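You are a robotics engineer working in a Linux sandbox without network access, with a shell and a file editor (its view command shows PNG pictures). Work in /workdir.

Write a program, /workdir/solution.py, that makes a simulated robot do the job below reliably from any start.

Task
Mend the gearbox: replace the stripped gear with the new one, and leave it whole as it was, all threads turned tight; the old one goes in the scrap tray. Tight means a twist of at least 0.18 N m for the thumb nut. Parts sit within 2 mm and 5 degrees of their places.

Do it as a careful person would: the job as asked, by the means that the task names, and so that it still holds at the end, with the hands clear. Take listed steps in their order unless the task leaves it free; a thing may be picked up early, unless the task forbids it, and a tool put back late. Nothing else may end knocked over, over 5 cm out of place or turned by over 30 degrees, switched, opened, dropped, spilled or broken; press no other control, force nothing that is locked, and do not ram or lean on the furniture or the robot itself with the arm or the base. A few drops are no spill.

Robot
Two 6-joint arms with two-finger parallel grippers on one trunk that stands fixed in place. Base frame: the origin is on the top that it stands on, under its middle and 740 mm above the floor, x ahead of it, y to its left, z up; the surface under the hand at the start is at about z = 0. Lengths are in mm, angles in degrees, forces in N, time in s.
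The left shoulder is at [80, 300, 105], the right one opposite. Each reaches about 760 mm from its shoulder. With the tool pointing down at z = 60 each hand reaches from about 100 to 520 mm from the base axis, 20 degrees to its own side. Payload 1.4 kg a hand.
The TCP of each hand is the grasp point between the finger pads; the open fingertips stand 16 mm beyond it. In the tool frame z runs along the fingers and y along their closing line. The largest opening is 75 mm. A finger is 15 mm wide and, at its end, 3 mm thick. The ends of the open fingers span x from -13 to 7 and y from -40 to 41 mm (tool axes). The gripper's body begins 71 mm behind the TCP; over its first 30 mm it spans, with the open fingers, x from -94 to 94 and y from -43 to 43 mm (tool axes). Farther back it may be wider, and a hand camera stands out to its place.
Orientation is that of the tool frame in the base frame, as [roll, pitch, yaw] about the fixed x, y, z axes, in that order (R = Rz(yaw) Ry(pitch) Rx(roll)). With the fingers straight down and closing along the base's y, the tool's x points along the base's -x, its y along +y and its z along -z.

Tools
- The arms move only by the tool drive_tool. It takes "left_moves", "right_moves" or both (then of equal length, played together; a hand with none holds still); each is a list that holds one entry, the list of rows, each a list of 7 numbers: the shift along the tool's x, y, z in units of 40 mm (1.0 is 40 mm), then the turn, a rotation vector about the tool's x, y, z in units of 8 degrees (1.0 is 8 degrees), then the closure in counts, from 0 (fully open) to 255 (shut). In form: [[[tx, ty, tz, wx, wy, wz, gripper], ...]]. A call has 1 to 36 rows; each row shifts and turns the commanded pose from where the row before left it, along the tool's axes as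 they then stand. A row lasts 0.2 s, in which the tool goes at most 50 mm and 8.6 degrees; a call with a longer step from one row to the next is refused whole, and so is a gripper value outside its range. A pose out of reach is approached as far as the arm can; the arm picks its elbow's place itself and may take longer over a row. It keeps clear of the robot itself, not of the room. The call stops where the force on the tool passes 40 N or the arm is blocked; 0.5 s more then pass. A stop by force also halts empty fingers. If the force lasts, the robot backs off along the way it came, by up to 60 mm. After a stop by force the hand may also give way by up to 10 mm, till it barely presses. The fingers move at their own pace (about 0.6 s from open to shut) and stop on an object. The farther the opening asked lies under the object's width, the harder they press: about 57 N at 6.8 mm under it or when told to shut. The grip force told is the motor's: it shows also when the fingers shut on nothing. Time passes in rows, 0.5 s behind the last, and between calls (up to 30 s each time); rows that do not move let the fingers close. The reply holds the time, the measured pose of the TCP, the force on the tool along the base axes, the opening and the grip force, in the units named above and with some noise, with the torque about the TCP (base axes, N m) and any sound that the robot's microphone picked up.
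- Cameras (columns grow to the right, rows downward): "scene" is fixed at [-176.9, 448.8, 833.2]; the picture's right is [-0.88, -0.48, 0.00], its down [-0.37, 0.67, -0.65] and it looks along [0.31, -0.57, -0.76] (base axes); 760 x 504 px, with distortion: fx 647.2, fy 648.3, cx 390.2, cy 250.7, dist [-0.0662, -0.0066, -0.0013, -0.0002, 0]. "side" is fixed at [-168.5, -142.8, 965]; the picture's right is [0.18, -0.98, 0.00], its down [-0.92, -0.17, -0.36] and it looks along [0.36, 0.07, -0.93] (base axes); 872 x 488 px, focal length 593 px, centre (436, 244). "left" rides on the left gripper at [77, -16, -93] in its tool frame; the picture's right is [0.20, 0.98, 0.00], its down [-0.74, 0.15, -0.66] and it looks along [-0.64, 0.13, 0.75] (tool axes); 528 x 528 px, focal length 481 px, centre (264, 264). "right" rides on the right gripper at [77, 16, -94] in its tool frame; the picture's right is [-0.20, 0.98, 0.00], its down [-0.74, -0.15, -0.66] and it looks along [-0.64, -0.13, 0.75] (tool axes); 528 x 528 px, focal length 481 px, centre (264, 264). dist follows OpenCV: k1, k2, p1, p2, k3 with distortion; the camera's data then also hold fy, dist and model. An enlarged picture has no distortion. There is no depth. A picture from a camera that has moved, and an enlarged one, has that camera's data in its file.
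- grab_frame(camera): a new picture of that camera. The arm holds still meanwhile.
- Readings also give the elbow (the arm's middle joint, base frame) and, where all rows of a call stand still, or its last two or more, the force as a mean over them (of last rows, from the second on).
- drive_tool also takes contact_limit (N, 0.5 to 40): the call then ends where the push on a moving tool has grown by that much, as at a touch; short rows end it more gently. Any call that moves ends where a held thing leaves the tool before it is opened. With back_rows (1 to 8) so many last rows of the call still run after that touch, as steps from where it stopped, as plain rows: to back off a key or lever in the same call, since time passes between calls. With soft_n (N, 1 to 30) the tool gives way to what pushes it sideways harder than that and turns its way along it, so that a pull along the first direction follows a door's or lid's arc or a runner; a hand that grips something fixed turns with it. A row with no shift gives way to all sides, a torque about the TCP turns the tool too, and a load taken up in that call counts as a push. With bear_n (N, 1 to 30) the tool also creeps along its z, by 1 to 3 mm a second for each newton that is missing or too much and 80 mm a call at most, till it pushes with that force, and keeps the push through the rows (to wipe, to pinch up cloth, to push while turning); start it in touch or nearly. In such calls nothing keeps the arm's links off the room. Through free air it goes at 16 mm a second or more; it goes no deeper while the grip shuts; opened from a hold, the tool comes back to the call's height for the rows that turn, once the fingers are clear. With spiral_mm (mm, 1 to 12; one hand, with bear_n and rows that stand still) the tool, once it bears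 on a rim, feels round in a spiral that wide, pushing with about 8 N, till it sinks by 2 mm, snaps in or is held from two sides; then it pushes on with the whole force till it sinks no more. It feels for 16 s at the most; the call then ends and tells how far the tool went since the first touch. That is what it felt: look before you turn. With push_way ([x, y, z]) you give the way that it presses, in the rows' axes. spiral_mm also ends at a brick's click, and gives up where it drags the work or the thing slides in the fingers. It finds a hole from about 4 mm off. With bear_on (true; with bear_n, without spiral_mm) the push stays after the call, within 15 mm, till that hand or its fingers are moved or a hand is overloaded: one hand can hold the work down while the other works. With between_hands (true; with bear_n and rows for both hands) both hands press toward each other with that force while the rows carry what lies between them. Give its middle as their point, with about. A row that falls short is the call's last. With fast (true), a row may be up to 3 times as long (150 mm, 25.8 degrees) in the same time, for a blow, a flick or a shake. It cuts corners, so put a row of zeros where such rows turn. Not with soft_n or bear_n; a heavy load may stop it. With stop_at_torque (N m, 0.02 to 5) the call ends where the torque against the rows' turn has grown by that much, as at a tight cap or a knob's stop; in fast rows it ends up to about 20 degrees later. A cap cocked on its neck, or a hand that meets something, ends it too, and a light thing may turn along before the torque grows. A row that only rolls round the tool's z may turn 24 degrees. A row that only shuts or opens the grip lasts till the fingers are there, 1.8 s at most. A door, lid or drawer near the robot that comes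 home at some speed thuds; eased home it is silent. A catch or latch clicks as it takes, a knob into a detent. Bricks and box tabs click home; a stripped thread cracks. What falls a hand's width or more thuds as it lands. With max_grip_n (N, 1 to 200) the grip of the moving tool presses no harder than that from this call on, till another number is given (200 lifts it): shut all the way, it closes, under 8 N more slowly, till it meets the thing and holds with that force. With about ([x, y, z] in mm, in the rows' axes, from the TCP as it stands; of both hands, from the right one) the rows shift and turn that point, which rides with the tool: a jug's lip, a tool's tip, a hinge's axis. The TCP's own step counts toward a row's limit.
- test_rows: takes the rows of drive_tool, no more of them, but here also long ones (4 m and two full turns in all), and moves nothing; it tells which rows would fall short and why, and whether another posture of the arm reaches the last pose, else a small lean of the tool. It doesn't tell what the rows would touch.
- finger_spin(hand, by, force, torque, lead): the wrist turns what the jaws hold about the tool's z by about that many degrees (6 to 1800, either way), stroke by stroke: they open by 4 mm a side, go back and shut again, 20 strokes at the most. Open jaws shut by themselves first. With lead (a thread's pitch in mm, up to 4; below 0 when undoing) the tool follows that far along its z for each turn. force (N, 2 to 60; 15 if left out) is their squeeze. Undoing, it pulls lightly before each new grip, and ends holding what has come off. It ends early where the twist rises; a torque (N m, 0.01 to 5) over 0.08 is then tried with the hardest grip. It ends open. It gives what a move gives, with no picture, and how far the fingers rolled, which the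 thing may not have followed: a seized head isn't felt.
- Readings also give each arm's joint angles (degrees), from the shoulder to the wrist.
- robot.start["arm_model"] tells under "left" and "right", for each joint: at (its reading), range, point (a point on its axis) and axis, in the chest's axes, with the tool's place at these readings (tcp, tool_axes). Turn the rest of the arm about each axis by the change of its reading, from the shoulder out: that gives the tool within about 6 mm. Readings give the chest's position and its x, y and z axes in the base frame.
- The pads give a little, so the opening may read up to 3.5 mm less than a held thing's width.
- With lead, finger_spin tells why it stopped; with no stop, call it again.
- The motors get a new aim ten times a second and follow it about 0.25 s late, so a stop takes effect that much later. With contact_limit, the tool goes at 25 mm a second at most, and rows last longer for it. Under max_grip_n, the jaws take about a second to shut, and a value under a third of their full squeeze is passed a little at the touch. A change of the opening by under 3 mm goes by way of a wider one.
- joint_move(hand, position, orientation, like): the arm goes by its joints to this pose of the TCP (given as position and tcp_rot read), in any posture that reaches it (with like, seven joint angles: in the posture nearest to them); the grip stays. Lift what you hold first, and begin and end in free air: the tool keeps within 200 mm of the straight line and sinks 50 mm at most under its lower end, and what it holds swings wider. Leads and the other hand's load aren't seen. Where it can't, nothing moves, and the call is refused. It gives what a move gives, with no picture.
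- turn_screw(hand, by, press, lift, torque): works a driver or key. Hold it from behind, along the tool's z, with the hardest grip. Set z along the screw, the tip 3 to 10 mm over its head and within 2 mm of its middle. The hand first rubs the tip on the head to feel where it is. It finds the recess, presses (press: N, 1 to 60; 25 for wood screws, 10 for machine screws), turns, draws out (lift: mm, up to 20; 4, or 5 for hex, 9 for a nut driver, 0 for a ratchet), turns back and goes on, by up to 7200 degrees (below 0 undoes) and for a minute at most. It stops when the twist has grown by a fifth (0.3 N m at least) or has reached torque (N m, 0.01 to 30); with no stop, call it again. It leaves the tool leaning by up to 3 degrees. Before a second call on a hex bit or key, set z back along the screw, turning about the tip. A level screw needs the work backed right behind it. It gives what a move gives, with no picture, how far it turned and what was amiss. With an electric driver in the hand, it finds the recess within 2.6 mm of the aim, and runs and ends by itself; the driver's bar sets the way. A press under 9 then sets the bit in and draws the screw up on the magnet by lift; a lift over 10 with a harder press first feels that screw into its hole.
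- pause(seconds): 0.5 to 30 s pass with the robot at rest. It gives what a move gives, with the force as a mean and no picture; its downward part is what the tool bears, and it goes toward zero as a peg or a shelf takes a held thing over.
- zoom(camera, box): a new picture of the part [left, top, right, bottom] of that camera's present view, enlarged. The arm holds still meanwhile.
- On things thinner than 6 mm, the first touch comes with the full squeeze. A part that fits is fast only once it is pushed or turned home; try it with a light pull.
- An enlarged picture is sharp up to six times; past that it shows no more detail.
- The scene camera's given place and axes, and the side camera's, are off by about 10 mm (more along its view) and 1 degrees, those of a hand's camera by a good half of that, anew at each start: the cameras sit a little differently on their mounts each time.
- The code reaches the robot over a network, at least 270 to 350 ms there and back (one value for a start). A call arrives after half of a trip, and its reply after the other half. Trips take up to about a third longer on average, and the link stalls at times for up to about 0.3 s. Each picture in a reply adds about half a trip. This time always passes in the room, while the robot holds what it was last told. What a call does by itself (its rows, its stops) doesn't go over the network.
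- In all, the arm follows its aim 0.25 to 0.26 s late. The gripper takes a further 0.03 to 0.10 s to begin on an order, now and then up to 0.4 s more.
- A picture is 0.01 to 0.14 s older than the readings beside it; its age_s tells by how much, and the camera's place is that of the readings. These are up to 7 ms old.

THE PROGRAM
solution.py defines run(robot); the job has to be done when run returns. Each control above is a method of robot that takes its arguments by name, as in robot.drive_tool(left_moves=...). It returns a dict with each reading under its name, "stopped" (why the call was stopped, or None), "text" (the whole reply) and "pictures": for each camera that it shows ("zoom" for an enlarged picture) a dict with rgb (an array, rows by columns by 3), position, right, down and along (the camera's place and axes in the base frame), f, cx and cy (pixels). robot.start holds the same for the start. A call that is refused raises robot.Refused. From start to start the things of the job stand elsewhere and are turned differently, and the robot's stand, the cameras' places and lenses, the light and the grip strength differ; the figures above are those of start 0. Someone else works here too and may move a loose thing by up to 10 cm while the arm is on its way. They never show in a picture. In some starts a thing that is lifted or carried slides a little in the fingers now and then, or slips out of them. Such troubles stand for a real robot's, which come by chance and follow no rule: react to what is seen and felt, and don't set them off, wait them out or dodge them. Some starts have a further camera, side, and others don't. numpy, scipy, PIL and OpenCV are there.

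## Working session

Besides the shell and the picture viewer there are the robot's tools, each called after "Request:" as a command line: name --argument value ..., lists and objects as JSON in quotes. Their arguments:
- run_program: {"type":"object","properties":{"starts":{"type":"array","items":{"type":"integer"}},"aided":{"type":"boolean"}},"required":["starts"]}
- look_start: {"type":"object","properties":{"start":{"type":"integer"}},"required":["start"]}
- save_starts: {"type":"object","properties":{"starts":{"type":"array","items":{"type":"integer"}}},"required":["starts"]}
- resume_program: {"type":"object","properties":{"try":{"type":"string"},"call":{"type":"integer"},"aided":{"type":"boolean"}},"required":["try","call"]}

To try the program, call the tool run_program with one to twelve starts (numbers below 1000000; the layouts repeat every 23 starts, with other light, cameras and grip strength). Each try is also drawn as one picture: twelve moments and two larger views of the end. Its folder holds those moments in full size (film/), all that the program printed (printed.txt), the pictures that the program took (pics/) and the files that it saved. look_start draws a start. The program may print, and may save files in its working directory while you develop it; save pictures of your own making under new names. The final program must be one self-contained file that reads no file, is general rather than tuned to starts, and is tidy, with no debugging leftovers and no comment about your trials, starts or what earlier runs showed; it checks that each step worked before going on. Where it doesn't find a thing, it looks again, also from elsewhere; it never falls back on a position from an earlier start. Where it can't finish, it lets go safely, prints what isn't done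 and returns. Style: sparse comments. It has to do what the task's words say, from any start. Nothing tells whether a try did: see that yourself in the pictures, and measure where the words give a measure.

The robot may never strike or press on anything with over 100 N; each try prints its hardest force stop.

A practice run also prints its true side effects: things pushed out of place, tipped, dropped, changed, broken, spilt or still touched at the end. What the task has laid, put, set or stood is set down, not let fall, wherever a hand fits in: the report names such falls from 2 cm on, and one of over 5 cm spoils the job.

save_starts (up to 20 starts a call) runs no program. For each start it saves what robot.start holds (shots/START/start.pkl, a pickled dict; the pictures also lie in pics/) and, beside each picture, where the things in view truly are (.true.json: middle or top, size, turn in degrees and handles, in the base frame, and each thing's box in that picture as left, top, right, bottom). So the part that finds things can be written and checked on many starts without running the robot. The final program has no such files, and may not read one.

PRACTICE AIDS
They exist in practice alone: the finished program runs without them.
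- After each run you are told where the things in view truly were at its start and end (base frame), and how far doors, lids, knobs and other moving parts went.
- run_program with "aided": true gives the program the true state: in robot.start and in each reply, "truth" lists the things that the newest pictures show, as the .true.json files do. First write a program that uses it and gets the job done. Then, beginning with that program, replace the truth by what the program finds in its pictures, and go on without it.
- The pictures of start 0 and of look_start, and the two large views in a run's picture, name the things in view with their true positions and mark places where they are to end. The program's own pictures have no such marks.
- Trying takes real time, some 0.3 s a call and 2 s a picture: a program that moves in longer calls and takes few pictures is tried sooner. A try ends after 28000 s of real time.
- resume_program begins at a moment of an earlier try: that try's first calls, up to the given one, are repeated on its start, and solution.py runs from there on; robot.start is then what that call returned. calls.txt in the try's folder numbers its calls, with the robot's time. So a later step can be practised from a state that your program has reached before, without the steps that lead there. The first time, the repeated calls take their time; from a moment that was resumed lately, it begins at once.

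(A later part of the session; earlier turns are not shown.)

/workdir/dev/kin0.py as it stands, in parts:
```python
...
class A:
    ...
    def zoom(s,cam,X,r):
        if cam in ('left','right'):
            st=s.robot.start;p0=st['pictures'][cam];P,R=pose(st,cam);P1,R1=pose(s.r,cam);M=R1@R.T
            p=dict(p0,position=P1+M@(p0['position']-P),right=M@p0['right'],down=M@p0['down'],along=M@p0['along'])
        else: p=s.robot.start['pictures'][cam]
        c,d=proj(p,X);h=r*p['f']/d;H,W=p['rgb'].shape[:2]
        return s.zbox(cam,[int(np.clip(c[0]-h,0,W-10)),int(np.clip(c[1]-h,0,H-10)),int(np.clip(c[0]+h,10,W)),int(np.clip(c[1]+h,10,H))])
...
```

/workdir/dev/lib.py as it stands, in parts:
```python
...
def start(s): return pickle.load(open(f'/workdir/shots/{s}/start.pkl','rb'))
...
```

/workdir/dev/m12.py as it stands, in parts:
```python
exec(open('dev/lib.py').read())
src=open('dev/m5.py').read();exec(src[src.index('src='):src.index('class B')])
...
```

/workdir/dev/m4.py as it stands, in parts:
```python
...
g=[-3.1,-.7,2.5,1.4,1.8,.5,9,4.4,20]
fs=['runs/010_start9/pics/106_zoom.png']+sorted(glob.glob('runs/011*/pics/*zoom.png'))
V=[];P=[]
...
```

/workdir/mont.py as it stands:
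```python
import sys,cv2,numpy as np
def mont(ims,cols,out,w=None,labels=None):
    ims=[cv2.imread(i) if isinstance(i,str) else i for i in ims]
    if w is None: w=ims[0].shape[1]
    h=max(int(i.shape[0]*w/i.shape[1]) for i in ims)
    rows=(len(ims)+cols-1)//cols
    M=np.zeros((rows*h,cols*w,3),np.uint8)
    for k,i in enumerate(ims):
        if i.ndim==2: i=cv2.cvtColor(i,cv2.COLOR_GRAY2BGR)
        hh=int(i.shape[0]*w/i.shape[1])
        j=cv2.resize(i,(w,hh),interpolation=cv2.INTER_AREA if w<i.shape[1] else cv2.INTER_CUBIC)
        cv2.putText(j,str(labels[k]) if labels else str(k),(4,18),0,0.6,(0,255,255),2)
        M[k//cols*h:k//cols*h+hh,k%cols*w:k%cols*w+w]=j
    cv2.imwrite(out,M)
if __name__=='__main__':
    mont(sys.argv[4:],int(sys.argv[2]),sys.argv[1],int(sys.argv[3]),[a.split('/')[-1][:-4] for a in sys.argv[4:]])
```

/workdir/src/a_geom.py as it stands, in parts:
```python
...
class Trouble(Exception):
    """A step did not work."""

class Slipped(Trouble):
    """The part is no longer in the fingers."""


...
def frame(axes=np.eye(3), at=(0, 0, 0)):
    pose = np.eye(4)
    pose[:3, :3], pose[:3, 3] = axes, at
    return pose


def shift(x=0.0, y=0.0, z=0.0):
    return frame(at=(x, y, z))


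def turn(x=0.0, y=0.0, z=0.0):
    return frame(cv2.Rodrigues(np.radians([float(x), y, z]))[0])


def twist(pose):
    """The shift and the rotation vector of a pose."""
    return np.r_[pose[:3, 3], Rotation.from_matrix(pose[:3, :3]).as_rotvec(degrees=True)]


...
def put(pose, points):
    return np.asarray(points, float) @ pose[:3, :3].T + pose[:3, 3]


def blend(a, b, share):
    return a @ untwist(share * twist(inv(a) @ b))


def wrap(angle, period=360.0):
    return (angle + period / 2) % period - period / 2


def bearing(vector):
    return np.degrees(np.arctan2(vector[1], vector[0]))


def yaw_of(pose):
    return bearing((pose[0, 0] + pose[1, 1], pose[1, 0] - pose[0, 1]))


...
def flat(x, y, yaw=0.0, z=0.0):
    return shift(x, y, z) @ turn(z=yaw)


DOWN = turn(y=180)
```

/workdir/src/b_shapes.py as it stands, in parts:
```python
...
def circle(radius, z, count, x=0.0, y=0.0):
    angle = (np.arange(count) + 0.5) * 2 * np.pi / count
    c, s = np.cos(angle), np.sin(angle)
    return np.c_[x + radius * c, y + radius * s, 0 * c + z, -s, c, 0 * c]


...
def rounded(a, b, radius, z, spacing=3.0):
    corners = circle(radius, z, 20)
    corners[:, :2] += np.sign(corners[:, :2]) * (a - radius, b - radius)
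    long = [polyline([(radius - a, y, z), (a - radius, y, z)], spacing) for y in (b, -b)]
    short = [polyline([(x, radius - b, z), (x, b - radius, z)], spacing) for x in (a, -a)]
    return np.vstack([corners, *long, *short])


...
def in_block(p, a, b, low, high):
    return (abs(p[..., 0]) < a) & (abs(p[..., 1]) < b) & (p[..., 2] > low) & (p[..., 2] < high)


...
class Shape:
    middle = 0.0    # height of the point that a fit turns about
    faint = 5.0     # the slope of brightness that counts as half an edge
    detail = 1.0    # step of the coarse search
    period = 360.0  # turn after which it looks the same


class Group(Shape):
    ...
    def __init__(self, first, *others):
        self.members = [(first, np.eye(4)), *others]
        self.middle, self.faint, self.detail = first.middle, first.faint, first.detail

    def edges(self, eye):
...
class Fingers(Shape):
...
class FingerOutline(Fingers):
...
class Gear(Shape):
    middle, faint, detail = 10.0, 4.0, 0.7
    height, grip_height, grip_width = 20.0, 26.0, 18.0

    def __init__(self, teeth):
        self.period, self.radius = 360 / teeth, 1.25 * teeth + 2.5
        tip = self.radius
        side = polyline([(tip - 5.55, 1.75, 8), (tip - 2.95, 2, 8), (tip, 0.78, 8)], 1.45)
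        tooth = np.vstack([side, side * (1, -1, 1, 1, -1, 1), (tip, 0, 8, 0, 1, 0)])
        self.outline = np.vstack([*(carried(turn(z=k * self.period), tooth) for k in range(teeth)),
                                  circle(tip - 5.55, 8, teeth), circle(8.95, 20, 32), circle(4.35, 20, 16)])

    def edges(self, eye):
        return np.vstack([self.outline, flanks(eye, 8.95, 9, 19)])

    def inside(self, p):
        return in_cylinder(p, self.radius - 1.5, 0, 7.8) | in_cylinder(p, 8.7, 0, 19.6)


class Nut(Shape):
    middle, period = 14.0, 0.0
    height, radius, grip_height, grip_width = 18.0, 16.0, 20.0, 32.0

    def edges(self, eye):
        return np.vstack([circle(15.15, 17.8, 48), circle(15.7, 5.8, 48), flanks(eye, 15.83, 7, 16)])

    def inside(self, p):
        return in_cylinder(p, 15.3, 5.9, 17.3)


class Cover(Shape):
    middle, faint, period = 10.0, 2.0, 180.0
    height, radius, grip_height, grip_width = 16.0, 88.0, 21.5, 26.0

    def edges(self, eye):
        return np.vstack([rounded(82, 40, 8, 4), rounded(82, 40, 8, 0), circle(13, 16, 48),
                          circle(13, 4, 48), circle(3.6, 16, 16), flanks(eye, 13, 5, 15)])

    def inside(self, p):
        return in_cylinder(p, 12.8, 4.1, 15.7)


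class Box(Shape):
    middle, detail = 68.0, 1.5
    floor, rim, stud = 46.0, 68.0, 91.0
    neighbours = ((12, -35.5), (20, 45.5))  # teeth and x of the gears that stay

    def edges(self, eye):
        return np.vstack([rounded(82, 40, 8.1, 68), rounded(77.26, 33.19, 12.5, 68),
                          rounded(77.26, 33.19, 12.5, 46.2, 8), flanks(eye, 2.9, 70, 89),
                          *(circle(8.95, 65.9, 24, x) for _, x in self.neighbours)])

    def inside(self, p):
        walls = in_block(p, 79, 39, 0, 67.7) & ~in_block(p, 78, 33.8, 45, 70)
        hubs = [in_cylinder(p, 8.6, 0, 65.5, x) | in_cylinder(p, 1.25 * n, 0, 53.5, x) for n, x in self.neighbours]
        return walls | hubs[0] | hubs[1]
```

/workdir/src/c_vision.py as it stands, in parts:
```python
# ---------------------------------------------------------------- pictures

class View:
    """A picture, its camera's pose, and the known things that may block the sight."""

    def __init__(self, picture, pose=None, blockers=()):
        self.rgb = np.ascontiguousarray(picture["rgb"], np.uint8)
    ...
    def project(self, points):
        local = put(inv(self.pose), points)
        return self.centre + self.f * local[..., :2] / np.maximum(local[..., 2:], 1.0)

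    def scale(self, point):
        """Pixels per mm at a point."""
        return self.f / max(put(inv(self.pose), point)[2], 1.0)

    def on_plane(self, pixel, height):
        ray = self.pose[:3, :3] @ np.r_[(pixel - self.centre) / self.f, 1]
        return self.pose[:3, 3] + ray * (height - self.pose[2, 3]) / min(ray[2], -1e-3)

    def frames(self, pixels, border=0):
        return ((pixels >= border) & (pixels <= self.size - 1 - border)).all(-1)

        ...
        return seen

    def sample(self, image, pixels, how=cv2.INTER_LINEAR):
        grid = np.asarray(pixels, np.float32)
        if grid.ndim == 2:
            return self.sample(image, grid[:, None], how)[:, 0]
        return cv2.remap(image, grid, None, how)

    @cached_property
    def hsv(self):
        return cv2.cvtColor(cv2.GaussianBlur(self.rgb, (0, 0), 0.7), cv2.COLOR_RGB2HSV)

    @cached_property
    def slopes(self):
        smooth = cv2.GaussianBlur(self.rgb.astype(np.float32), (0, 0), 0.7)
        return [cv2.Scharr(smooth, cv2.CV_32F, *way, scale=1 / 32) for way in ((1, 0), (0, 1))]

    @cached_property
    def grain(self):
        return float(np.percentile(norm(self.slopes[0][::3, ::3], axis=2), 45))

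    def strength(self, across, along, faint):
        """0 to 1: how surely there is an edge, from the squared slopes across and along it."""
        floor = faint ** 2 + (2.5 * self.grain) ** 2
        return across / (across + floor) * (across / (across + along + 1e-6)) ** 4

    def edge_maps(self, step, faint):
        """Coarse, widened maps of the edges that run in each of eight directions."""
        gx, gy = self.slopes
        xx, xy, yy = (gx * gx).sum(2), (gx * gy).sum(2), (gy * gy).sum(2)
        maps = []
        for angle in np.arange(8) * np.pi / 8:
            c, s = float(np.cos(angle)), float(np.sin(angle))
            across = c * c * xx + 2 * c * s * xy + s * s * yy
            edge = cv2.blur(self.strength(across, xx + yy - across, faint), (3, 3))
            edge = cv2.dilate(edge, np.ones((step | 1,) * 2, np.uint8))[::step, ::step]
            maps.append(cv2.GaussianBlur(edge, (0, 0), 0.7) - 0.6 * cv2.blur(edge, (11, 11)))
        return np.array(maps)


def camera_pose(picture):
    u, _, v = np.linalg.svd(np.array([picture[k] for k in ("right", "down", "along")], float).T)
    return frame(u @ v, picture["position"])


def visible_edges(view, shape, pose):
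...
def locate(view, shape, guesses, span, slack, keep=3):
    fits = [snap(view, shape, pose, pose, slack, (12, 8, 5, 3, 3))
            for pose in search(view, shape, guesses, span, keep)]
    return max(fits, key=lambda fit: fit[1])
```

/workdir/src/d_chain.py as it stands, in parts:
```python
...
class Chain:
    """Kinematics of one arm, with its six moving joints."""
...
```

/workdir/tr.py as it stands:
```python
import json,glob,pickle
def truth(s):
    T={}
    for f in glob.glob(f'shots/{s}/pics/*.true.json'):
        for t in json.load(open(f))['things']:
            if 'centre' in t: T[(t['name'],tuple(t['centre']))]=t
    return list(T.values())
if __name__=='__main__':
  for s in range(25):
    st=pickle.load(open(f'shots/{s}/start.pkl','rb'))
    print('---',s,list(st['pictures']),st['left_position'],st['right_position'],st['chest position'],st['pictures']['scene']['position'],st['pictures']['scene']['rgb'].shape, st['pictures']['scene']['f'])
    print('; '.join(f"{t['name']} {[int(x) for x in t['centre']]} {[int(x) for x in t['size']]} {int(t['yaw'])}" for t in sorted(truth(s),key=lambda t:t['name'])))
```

View /workdir/v/a.png

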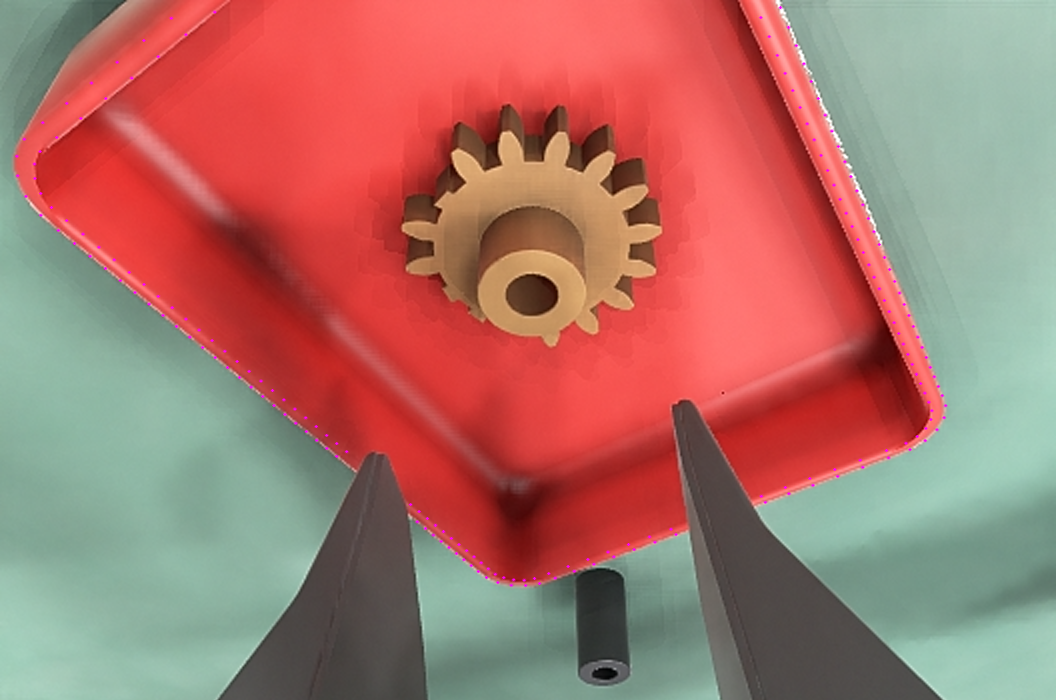

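```bash
cd /workdir && python3 - <<'E'
s=open('src/b_shapes.py').read()
s=s.replace('''    period = 360.0  # turn after which it looks the same
''','''    period = 360.0  # turn after which it looks the same; 0 for a round thing
    rough = 1.0     # how inexact a fit is, compared with the box's
''')
s=s.replace('''        self.middle, self.faint, self.detail = first.middle, first.faint, first.detail
''','''        self.middle, self.faint, self.detail = first.middle, first.faint, first.detail
''')
s=s.replace("middle, faint, detail = 10.0, 4.0, 0.7","middle, faint, detail, rough = 10.0, 4.0, 0.7, 4.0").replace("middle, period = 14.0, 0.0","middle, period, rough = 14.0, 0.0, 10.0").replace("middle, faint, period = 10.0, 2.0, 180.0","middle, faint, period, rough = 10.0, 2.0, 180.0, 2.0")
s+='''class Tray(Shape):
    middle, faint, detail, period, rough = 30.0, 4.0, 2.0, 180.0, 8.0
    floor = 4.0

    def edges(self, eye):
        return np.vstack([rounded(65, 50, 10.3, 30), rounded(62.7, 47.6, 7.6, 30)])

    def inside(self, p):
        return in_block(p, 63, 48, 0, 28) & ~in_block(p, 60, 45, 3, 30)


'''
open('src/b_shapes.py','w').write(s)
s=open('src/c_vision.py').read()
s=s.replace('''    @cached_property
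    def hsv(self):
        return cv2.cvtColor(cv2.GaussianBlur(self.rgb, (0, 0), 0.7), cv2.COLOR_RGB2HSV)
''','''    @cached_property
    def tones(self):
        """Redness, blueness and lightness, as logarithms, with the green mat as the yardstick."""
        r, g, b = np.log(cv2.GaussianBlur(self.rgb.astype(np.float32), (0, 0), 1.0) + 4).transpose(2, 0, 1)
        tones = np.dstack([r - g, b - g, g])
        few = tones[::4, ::4].reshape(-1, 3)
        mat = few[(few[:, 0] < -0.08) & (few[:, 1] < -0.02) & (norm(few[:, :2] - MAT[:2], axis=1) < 0.17)]
        if len(mat) < 0.03 * len(few):
            return (tones - (0, 0, np.median(few[:, 2]))).transpose(2, 0, 1)
        return (tones - np.median(mat, axis=0) + MAT).transpose(2, 0, 1)

    @cached_property
    def colours(self):
        red, blue, light = self.tones
        mat = np.hypot(red - MAT[0], 1.3 * (blue - MAT[1])) < 0.085
        grey = (abs(red) < 0.13) & (abs(blue) < 0.17)
        return {"mat": mat & (light > -1.1),
                "amber": (red > 0.18) & (blue < -0.6 * red) & (blue > -3 * red) & (red - blue > 0.5),
                "red": (red > 0.45) & (blue > -0.4 * red),
                "blue": (blue > 0.2) & (blue - red > 0.42),
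                "white": grey & (light > 0.05),
                "black": (red > -0.15) & (red < 0.3) & (blue > -0.1) & (light < -0.25)}

    def patches(self, colour, area, height):
        """Where patches of a colour and of about that area lie, if at that height, and their share of it."""
        mask = cv2.morphologyEx(self.colours[colour].astype(np.uint8), cv2.MORPH_OPEN, np.ones((3, 3), np.uint8))
        _, _, stats, middles = cv2.connectedComponentsWithStats(mask)
        for size, pixel in zip(stats[1:, cv2.CC_STAT_AREA], middles[1:]):
            point = self.on_plane(pixel, height)
            share = size / self.scale(point) ** 2 / area
            if 0.15 < share < 2.2:
                yield point, share

    def share_around(self, colour, point, radii):
        pixels = self.project(np.vstack([circle(r, point[2], 36, *point[:2])[:, :3] for r in radii]))
        return self.sample(self.colours[colour].astype(np.float32), pixels).mean()
''')
s=s.replace('''pictures

class View:''','''pictures

MAT = (-0.225, -0.125, 0.0)


class View:''')
open('src/c_vision.py','w').write(s)
E
cat > dev/m13.py <<'E'
exec(open('dev/lib.py').read())
COL=dict(mat=(0,110,0),amber=(0,140,255),red=(0,0,255),blue=(255,0,0),white=(255,255,255),black=(0,0,0))
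def seg(v):
    im=np.full(v.rgb.shape,110,np.uint8)
    for k,c in COL.items(): im[v.colours[k]]=c
    return im
if __name__=='__main__':
    rows=[];ims=[]
    for s in range(40):
        st=start(s);T={t['name']:np.array(t['centre']) for t in truth(s)}
        for cam in('scene','side'):
            v=View(st['pictures'][cam]);line=''
            for n,c,a,h,rr in(('thumb nut','amber',950,96,(110,125)),('new gear','white',1350,10,(34,40)),('scrap tray','red',12500,20,(100,110))):
                L=[(p,sh,v.share_around('mat',p*[1,1,.4],rr),v.share_around('white',p,(40,60,80)) if c=='amber' else 0) for p,sh in v.patches(c,a,h) if -120<p[0]<520 and abs(p[1])<700]
                L.sort(key=lambda l:-(l[2]-l[3]-.3*abs(np.log(l[1]))))
                k=[i for i,l in enumerate(L) if norm(l[0][:2]-T[n][:2])<60]
                if k: rows.append((n,norm(L[k[0]][0][:2]-T[n][:2]),*L[k[0]][1:]))
                if not k or k[0]: line+=f' {n}:{k}/{len(L)} '+(str(np.array(L[0][1:])) if L else '')
            if line: print(s,cam,line);ims+=[v.rgb[...,::-1].copy(),seg(v)]
    for n in('thumb nut','new gear','scrap tray'): print(n,np.percentile([r[1:] for r in rows if r[0]==n],[0,10,50,90,100],axis=0).T)
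    mont(ims[:12],4,'v/a.png',420)
E
python3 dev/m13.py
```

```text
6 scene  new gear:[1]/4 [0.76 0.27 0.  ]
8 side  new gear:[]/8 [0.54 0.29 0.  ]
14 side  thumb nut:[]/0 
16 side  thumb nut:[]/0 
21 scene  new gear:[]/3 [0.82 0.31 0.  ]
25 scene  new gear:[1]/5 [0.63 0.36 0.  ]
31 side  new gear:[]/8 [0.37 0.53 0.  ]
34 side  thumb nut:[]/0 
38 side  thumb nut:[]/0 
thumb nut [[ 0.54  4.67 12.86 28.09 54.04]
 [ 0.25  0.67  0.79  0.86  0.9 ]
 [ 0.24  0.6   0.86  1.    1.  ]
 [ 0.    0.    0.09  0.21  0.34]]
new gear [[ 1.42  6.25 14.83 26.52 54.57]
 [ 0.27  0.67  0.89  1.07  1.28]
 [ 0.42  0.69  1.    1.    1.  ]
 [ 0.    0.    0.    0.    0.  ]]
scrap tray [[ 2.44  5.6  14.02 34.61 53.19]
 [ 0.31  0.67  0.96  1.07  1.11]
 [ 0.33  0.57  0.75  1.    1.  ]
 [ 0.    0.    0.    0.    0.  ]]
```

View /workdir/v/a.png

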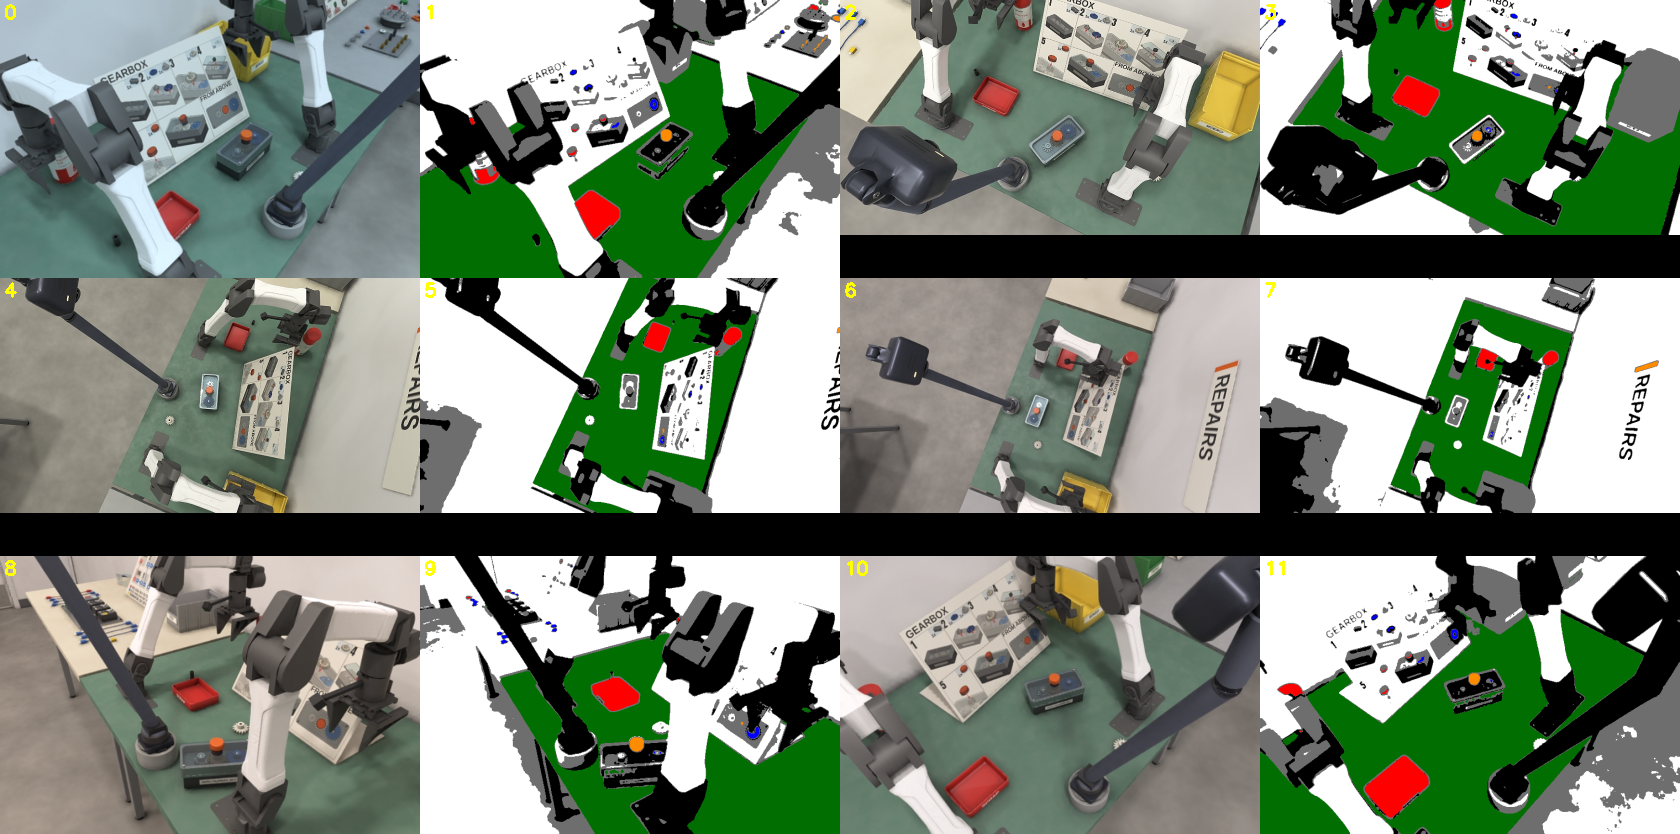

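```bash
cd /workdir && python3 - <<'E'
import json
for f in('105_right','106_zoom'): print(json.load(open(f'runs/010_start9/pics/{f}.json')))
s=open('src/c_vision.py').read()
s=s.replace("(blue < -0.6 * red)","(blue < -0.42 * red)").replace("(blue > -0.4 * red)","(blue > -0.35 * red)")
open('src/c_vision.py','w').write(s)
E
cat > src/e_arm.py <<'E'
# ---------------------------------------------------------------- one arm

WIDEST = 75.0


class Arm:
    """An arm's readings, what it has learnt about their errors, and its plain moves."""

    def __init__(self, robot, hand):
        self.robot, self.hand = robot, hand
        self.chain = Chain(robot.start["arm_model"][hand], 1 if hand == "right" else -1)
        self.read(robot.start)
        self.aim, self.lag, self.opening = self.q, np.zeros(6), WIDEST
        self.given_mount = inv(self.chain.pose(self.q)) @ camera_pose(robot.start["pictures"][hand])
        self.mount, self.mount_score = self.given_mount, 0.0
        # Offsets of the joints and of the tool, then x, y and yaw of the thing being watched.
        self.errors = np.zeros(12)
        self.doubt = np.diag(np.square([1.2, 1, 1, 3, 3, 3, 1, 1, 3, 0, 0, 0]))
        self.watched = self.held = self.grip = None

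    def read(self, reply):
        def value(name):
            return np.array(reply[f"{self.hand}_{name}"], float)
        axes = Rotation.from_euler("xyz", value("tcp_rot"), degrees=True).as_matrix()
        self.q = self.chain.joints(frame(axes, value("position")))
        self.force, self.torque = value("force"), value("torque")
        self.width, self.squeeze = float(value("gripper_width")), float(value("finger_force"))

    def pose_at(self, q, errors=None):
        errors = self.errors if errors is None else errors
        return self.chain.pose(q + errors[:6]) @ shift(*errors[6:9])

    @property
    def pose(self):
        return self.pose_at(self.q)

    def joints(self, pose):
        return self.chain.joints(pose @ shift(*-self.errors[6:9])) - self.errors[:6]

    def eased(self, pose):
        """The pose, leant outward as far as the wrist needs."""
        out = turn(z=bearing(pose[:2, 3] - self.chain.foot))
        for lean in range(0, 45, 3):
            leant = frame((out @ turn(y=-lean) @ out.T @ pose)[:3, :3], pose[:3, 3])
            if self.joints(leant)[3] < self.chain.limits[3, 1] - 6:
                break
        return leant

    # ---- seeing

    def view(self, zoom_on=None):
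        """A picture of the hand's camera, or an enlarged one around a point."""
        if zoom_on is None:
            picture = self.robot.grab_frame(camera=self.hand)["pictures"][self.hand]
            self.q = self.chain.joints(camera_pose(picture) @ inv(self.given_mount))
            if self.mount_score < 0.8 and self.width > WIDEST - 0.5:
                self.find_mount(picture)
        else:
            picture = self.robot.zoom(camera=self.hand, box=zoom_on)["pictures"]["zoom"]
        in_camera = inv(self.chain.pose(self.q) @ self.given_mount) @ camera_pose(picture)
        return View(picture, self.pose @ self.mount @ in_camera, [(Fingers(self.width), self.pose)])

    def find_mount(self, picture):
        """The open fingers in the picture tell how the camera truly sits."""
        view = View(picture, DOWN @ self.given_mount)
        guesses = [DOWN @ shift(x, 0, z) for x in (0, -7, 7, -14, 14) for z in range(-18, 19, 3)]
        pose, score = locate(view, FingerOutline(WIDEST), guesses, 22, (5, 5, 5, 0.6, 0.6, 0.6), 6)
        if score > max(self.mount_score, 0.6):
            self.mount, self.mount_score = inv(pose) @ view.pose, score

    def learn(self, thing, pose, height):
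        """Kalman step: a thing that stands level at a known height shows how far the readings are off."""
        in_tool, middle = inv(self.pose) @ pose, shift(z=thing.shape.middle)

        def misfit(errors):
            seen = self.pose_at(self.q, errors) @ in_tool @ middle
            return np.r_[seen[:2, 3] - errors[9:11], wrap(yaw_of(seen) - errors[11]),
                         seen[2, 3] - height - middle[2, 3], np.degrees(seen[:2, 2])]

        if self.watched is not thing or abs(misfit(self.errors)[:3] / (12, 12, 4)).max() > 1:
            self.errors[9:] += misfit(self.errors)[:3]
            self.doubt[9:], self.doubt[:, 9:], self.doubt[9:, 9:] = 0, 0, 1e4 * np.eye(3)
        self.doubt[:6, :6] += 0.06 ** 2 * np.eye(6)
        miss = misfit(self.errors)
        slope = np.array([misfit(self.errors + e) - miss for e in 0.01 * np.eye(12)]).T / 0.01
        noise = np.diag(np.square(thing.shape.rough * np.array([0.5, 0.5, 0.2, 0.7, 0.2, 0.2])))
        gain = self.doubt @ slope.T @ inv(slope @ self.doubt @ slope.T + noise)
        self.errors -= gain @ miss
        self.doubt -= gain @ slope @ self.doubt
        self.watched = thing
        return self.pose @ in_tool

    # ---- moving

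    def spaced(self, path, pace=40.0, spin=8.0, most=None):
        """Joint angles for rows of even length along a path in joint space."""
        fine = [path[0]]
        for a, b in zip(path, path[1:]):
            fine += list(np.linspace(a, b, int(abs(b - a).max() / 6) + 2)[1:])
        poses = [self.chain.pose(q) for q in fine]
        steps = np.array([twist(inv(a) @ b) for a, b in zip(poses, poses[1:])])
        clock = np.r_[0, np.cumsum(np.maximum(norm(steps[:, :3], axis=1) / pace, norm(steps[:, 3:], axis=1) / spin))]
        ticks = np.linspace(0, clock[-1], min(int(clock[-1]) + 1, most or 1000) + 1)[1:]
        return list(np.array([np.interp(ticks, clock, joint) for joint in np.transpose(fine)]).T)

    def moves(self, aims, openings=None):
        poses = [self.chain.pose(q) for q in (self.aim, *aims)]
        rows = [[*(twist(inv(a) @ b) / (40, 40, 40, 8, 8, 8)).round(5).tolist(), round(255 * (1 - opening / WIDEST))]
                for a, b, opening in zip(poses, poses[1:], openings or [self.opening] * len(aims))]
        return {f"{self.hand}_moves": [rows]}

    def drive(self, aims, openings=None, **options):
        """One call. Tells whether it ran to its end."""
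        reply = self.robot.drive_tool(**self.moves(aims, openings), **options)
        self.read(reply)
        whole = not reply["stopped"] and "out of reach" not in reply["text"]
        self.aim = aims[-1] if whole and "bear_n" not in options else self.q + self.lag
        if openings:
            self.opening = openings[-1] if whole else min(openings, key=lambda o: abs(o - self.width))
        if self.held and not self.holds(self.held):
            part, self.held = self.held, None
            raise Slipped(f"the {part.name} slipped out of the fingers")
        if not whole and not options.keys() & {"contact_limit", "stop_at_torque", "spiral_mm"}:
            raise Trouble(f"the {self.hand} arm was stopped: {reply['stopped'] or 'out of reach'}")
        return whole

    def follow(self, path, pace=40.0, spin=8.0, **options):
        aims = self.spaced([self.aim, *(q + self.lag for q in path)], pace, spin)
        return all(self.drive(aims[k:k + 36], **options) for k in range(0, len(aims), 36))

    def objection(self, path):
        """What the robot has against a path, if anything."""
        aims = self.spaced([self.aim, *(q + self.lag for q in path)], 20.0, most=36)
        text = self.robot.test_rows(**self.moves(aims))["text"]
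        return text if "fall short" in text else ""

    def line(self, goal, start=None):
        start = self.pose if start is None else start
        count = int(abs(twist(inv(start) @ goal)).max() / 15) + 1
        return [self.joints(blend(start, goal, k / count)) for k in range(1, count + 1)]

    def settle(self, goal, within=0.6, tries=4):
        """Go straight to a pose in free air, and make up for what the joints trail."""
        for attempt in range(tries):
            self.follow(self.line(goal), pace=15.0, spin=6.0)
            off = twist(inv(goal) @ self.pose)
            if norm(off[:3]) > (7 if attempt else 16):
                raise Trouble(f"the {self.hand} hand does not get to its place")
            self.lag = np.clip(self.aim - self.q, -4, 4)
            if max(norm(off[:2]), abs(off[2]) / 1.5, norm(off[3:])) < within:
                return

    def feel(self, goal, limit=4.0, pace=3.0):
        """Go straight toward a pose till something is touched. Tells whether the way was free."""
        return self.follow(self.line(goal), pace=pace, spin=2.0, contact_limit=limit)

    def open(self, opening):
        self.held = None
        if abs(opening - self.opening) > 1:
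            self.drive([self.aim], [opening])

    def holds(self, part):
        return self.squeeze > 6 and -5 < self.width - part.shape.grip_width < 4

    def shut(self, part):
        """Close only a little under the part's width, so that nothing thinner can be caught."""
        self.watched = None
        self.drive([self.aim] * 2, [part.shape.grip_width - 8.5] * 2)
        if not self.holds(part):
            raise Trouble(f"the fingers did not get hold of the {part.name}")
        self.held, self.grip = part, inv(self.pose) @ part.pose


E
cat > src/f_room.py <<'E'
# ---------------------------------------------------------------- the room, and ways through it

PARKED = np.array([-40.0, -15, 105, 78, 90, 0])


def to_segment(points, a, b):
    along = np.subtract(b, a)
    share = np.clip((points - a) @ along / (along @ along), 0, 1)
    return norm(points - a - share[:, None] * along, axis=1)


def to_block(points, pose, a, b, top):
    over = abs(put(inv(pose), points)) - (a, b, top)
    return norm(np.maximum(over, 0), axis=1) + np.minimum(over.max(1), 0)


class Room:
    """What may be in the way: the robot, the things of the job, and whatever hides the mat."""

    CELL, CORNER, CELLS = 10.0, np.array([-300.0, -800.0]), (100, 160)

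    def __init__(self, arms, things):
        self.arms, self.things = arms, things
        self.grid = np.indices(self.CELLS).transpose(1, 2, 0) * self.CELL + self.CORNER
        self.carved, self.misplaced = {}, {}
        self.heights = self.padded = np.full(self.CELLS, 400, np.float32)

    def carve(self, view, camera="hands"):
        """Nothing stands higher than a ray that reaches the mat."""
        mat = cv2.medianBlur(view.colours["mat"].astype(np.uint8), 3)
        heights = self.carved.setdefault(camera, np.full(self.CELLS, 400, np.float32))
        for z in (*range(0, 100, 15), *range(100, int(min(300, view.pose[2, 3] - 20)), 20)):
            free = view.sample(mat, view.project(np.insert(self.grid, 2, z, axis=2)), cv2.INTER_NEAREST)
            heights[(free > 0) & (heights > z)] = z
        moved = [np.roll(h, np.round(self.misplaced.get(name, np.zeros(2)) / -self.CELL).astype(int), (0, 1))
                 for name, h in self.carved.items()]
        self.heights = np.min(moved, axis=0)
        self.padded = cv2.dilate(self.heights, cv2.getStructuringElement(cv2.MORPH_ELLIPSE, (7, 7)))

    def cells(self, points):
        index = np.round((np.asarray(points)[..., :2] - self.CORNER) / self.CELL).astype(int)
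        return tuple(np.moveaxis(np.clip(index, 0, np.subtract(self.CELLS, 1)), -1, 0))

    def lying(self, but=()):
        return [t for t in self.things if t.pose is not None and t not in (*but, *(a.held for a in self.arms))]

    def crowding(self, arm, q, but=()):
        """A cost for how near the hand, its load and the forearm come to things."""
        half, pose = max(arm.opening, 15) / 2, arm.pose_at(q)
        balls = [(-50, 0, -62, 37), (-44, 0, -150, 65), (86, 16 * arm.chain.side, -88, 15)]
        for s in (1, -1):
            balls += [(0, s * half, 10, 7), (-5, s * (half + 5), -25, 16), (-82, s * 31, -55, 14)]
        if arm.held:
            a, b, _ = arm.held.shape.blocks[0]
            corners = put(arm.grip, list(product(np.linspace(6 - a, a - 6, int(a // 20) + 1), (6 - b, b - 6), [5])))
            balls += [(*corner, 6) for corner in corners]
        elbow, wrist, _ = (f[:3, 3] for f in arm.chain.frames(q))
        points = np.vstack([put(pose, np.array(balls)[:, :3]), np.linspace(wrist, elbow, 5)])
        radii = np.r_[np.array(balls)[:, 3], [40] * 5]
        own = [to_segment(points, (0, 0, 0), (0, 0, 53)) - 44, to_segment(points, (0, 0, 70), (-157, 0, 537)) - 21,
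               *(to_segment(points, (*a.chain.foot, 0), (*a.chain.foot, 68)) - 62 for a in self.arms),
               np.r_[to_segment(points[:-5], (*arm.chain.foot, 105), elbow) - 45, [99] * 5]]
        things = [to_block(points, t.pose, *block) for t in self.lying(but) for block in t.shape.blocks]
        gaps = np.min(own + things, axis=0) - radii
        sunk = self.padded[self.cells(points)] + 10 + radii - points[:, 2]
        return 2 * np.square(np.maximum(1 - gaps / 22, 0)).sum() + 0.25 * np.clip(sunk / 30, 0, 1).sum()

    def routes(self, arm, goal, but):
        """Ways up, over and down to a pose, the clearest first."""
        def column(pose, top):
            rises = np.linspace(0, max(top - pose[2, 3], 0), int(max(top - pose[2, 3], 0) / 30) + 2)[1:]
            return [arm.joints(arm.eased(shift(z=rise) @ pose)) for rise in rises if rise > 1]

        ways = []
        for top, pulled in product((0, 75, 110, 145, 180, 220), (False, True)):
            up, down = [arm.q, *column(arm.pose, top)], [*column(goal, top)[::-1], arm.joints(goal)]
            if pulled and top > 100:
                up += [np.r_[q[0], PARKED[1:5], q[5]] for q in np.linspace(up[-1], down[0], 5)[[1, 3]]]
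            elif pulled:
                continue
            samples = arm.spaced(up + down, 30.0, 15.0)
            ways.append((sum(0.08 + self.crowding(arm, q, but) for q in samples), up[1:] + down))
        return [way for _, way in sorted(ways, key=lambda w: w[0])]

    def ranked(self, arm, plans, but=()):
        """Plans (cost, poses, label) that lie within the joints' limits, the best first."""
        found = []
        for cost, poses, label in plans:
            path = [arm.joints(pose) for pose in poses]
            room = min(arm.chain.room(q) for q in path)
            if room > 3:
                cost += max(self.crowding(arm, q, but) for q in path) + 2 / room + (path[0][5] / 250) ** 2
                found.append((cost, poses, label))
        return sorted(found, key=lambda plan: plan[0])

    def approach(self, arm, plans, but=(), dearest=30.0):
        """Go to the first pose of the best plan that the robot can follow to its end. Gives its label."""
        for cost, poses, label in self.ranked(arm, plans, but)[:60]:
            onward = [q for a, b in zip(poses, poses[1:]) for q in arm.line(b, a)]
            if cost > dearest or "no clear posture" in arm.objection([arm.joints(poses[0]), *onward]):
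                continue
            for way in self.routes(arm, poses[0], ())[:4]:
                if not arm.objection(way + onward):
                    arm.follow(way, pace=30.0 if arm.held else 38.0)
                    return label
        raise OutOfReach(f"the {arm.hand} hand finds no way there")

    def park(self, arm):
        if abs(arm.q - PARKED).max() > 5:
            self.approach(arm, [(0, [arm.pose_at(PARKED)], None)])

    def free_spots(self, part, arms, near):
        """Poses on bare mat in easy reach of these arms, the best first, with their costs."""
        free, points = self.heights == 0, np.insert(self.grid, 2, 0, axis=2).reshape(-1, 3)
        for thing in self.lying([part]):
            free &= to_block(points, thing.pose, *thing.shape.blocks[0][:2], 200).reshape(self.CELLS) > 15
        clear = cv2.distanceTransform(free.astype(np.uint8), cv2.DIST_L2, 5) * self.CELL
        a, b, _ = part.shape.blocks[0]
        cost = norm(self.grid - near[:2], axis=2) / 400
        for arm in arms:
            offset = self.grid - arm.chain.foot
            cost += np.maximum(abs(norm(offset, axis=2) - 270) - 60, 0) / 60 + np.maximum(20 - offset[..., 0], 0) / 60
        spots = []
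        for yaw in range(0, 180, 30) if a > b else (0,):
            ends = [self.grid + s * (a - b) * turn(z=yaw)[:2, 0] for s in (-1, 0, 1)]
            margin = np.min([clear[self.cells(end)] for end in ends], axis=0) - 1.25 * b
            total = np.where(margin > 8, cost + np.maximum(50 - margin, 0) / 15, np.inf)
            for _ in range(3):
                best = np.unravel_index(total.argmin(), self.CELLS)
                if np.isfinite(total[best]):
                    spots.append((total[best], flat(*self.grid[best], yaw)))
                    total[norm(self.grid - self.grid[best], axis=2) < 60] = np.inf
        return sorted(spots, key=lambda spot: spot[0])


E
python3 - <<'E'
s=open('/workdir/src/a_geom.py').read()
s=s.replace('''class Slipped(Trouble):''','''class OutOfReach(Trouble):
    """The arm finds no way to a place."""


class Slipped(Trouble):''')
open('/workdir/src/a_geom.py','w').write(s)
s=open('/workdir/src/b_shapes.py').read()
s=s.replace("    height, grip_height, grip_width = 20.0, 26.0, 18.0\n","    blocks, grip_height, grip_width = [(21, 21, 20)], 26.0, 18.0\n")
s=s.replace("    height, radius, grip_height, grip_width = 18.0, 16.0, 20.0, 32.0\n","    blocks, grip_height, grip_width = [(15, 15, 18)], 20.0, 32.0\n")
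s=s.replace("    height, radius, grip_height, grip_width = 16.0, 88.0, 21.5, 26.0\n","    blocks, grip_height, grip_width = [(82, 40, 4), (12, 12, 16)], 21.5, 26.0\n")
s=s.replace("    floor, rim, stud = 46.0, 68.0, 91.0\n","    blocks, stud = [(82, 40, 74), (3, 3, 91)], 91.0\n")
s=s.replace("    floor = 4.0\n","    blocks, floor = [(65, 50, 30)], 4.0\n")
s=s.replace("compared with the box's\n","compared with the box's\n    blocks = ()     # half length, half width and height of the room that it takes\n")
open('/workdir/src/b_shapes.py','w').write(s)
E
grep -h "^ *\[" runs/00[6-9]*/printed.txt runs/010*/printed.txt runs/011_start32/printed.txt | cut -c1-260 | sed 's/[0-9.-]\+/N/g' | sort | uniq -c | sort -rn | head -20
```

```text
{'position': [217.2, -250.7, 160.8], 'right': [0.3533, 0.9355, 0.007], 'down': [0.7215, -0.2772, 0.6344], 'along': [0.5954, -0.2191, -0.773], 'f': 481.0, 'cx': 264.0, 'cy': 264.0, 'age_s': 0.021}
{'position': [217.2, -250.7, 160.8], 'right': [0.3534, 0.9355, 0.0069], 'down': [0.7216, -0.2773, 0.6343], 'along': [0.5952, -0.2191, -0.7731], 'f': 1269.8, 'cx': 301.0, 'cy': 617.8, 'age_s': 0.025}
     17      ['stops so far: N, the hardest at N N']
      6      ['fingers rolled: N', 'strokes: N']
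      4      ["stopped in row N (right hand): the force on the tool changed by as much as was asked; the commanded pose now lies on the row's line, as far along as the tool got"]
      3 [{'name': 'wrist gearbox', 'centre': [N, N, N], 'size': [N, N, N], 'yaw': N, 'tilt': N, 'foot_top_z': [N, N]}, {'name': 'thumb nut', 'centre': [N, N, N], 'size': [N, N, N], 'yaw': N, 'tilt': N, 'foot_top
      3      ['right hand out of reach, approached as far as the arm can: row N (row N: joint N at its end (N is at the shoulder); short by N mm and N degrees)', 'stops so far: N, the hardest at N N']
      2 [{'name': 'wrist gearbox', 'centre': [N, N, N], 'size': [N, N, N], 'yaw': N, 'tilt': N, 'foot_top_z': [N, N]}, {'name': 'thumb nut', 'centre': [N, N, N], 'size': [N, N, N], 'yaw': N, 'tilt': N, 'foot_top_
      2      ['stops so far: N, the hardest at N N', 'stopped in row N (right hand): the force on the tool passed its limit at N N (the readings are from after the stop); the commanded pose is now the measured one']
      2      ['stops so far: N, the hardest at N N', "stopped in row N (right hand): the force on the tool changed by as much as was asked; the commanded pose now lies on the row's line, as far along as the tool got"]
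      2      ['right hand out of reach, approached as far as the arm can: row N (row N: joint N at its end (N is at the shoulder); short by N mm and N degrees)']
      1 [{'name': 'wrist gearbox', 'centre': [N, N, N], 'size': [N, N, N], 'yaw': N, 'tilt': N, 'foot_top_z': [N, N]}, {'name': 'thumb nut', 'centre': [N, N, N], 'size': [N, N, N], 'yaw': N, 'tilt': N, 'foot_to
      1      ['left hand out of reach, approached as far as the arm can: row N (row N: joint N at its end (N is at the shoulder); short by N mm and N degrees)']
      1        [N, N, N],
      1        [N, N,  N  ]]), array([ N, N,    N ]))
      1        [N,  N  ,  N],
      1        [ N,  N, N  ]])
```

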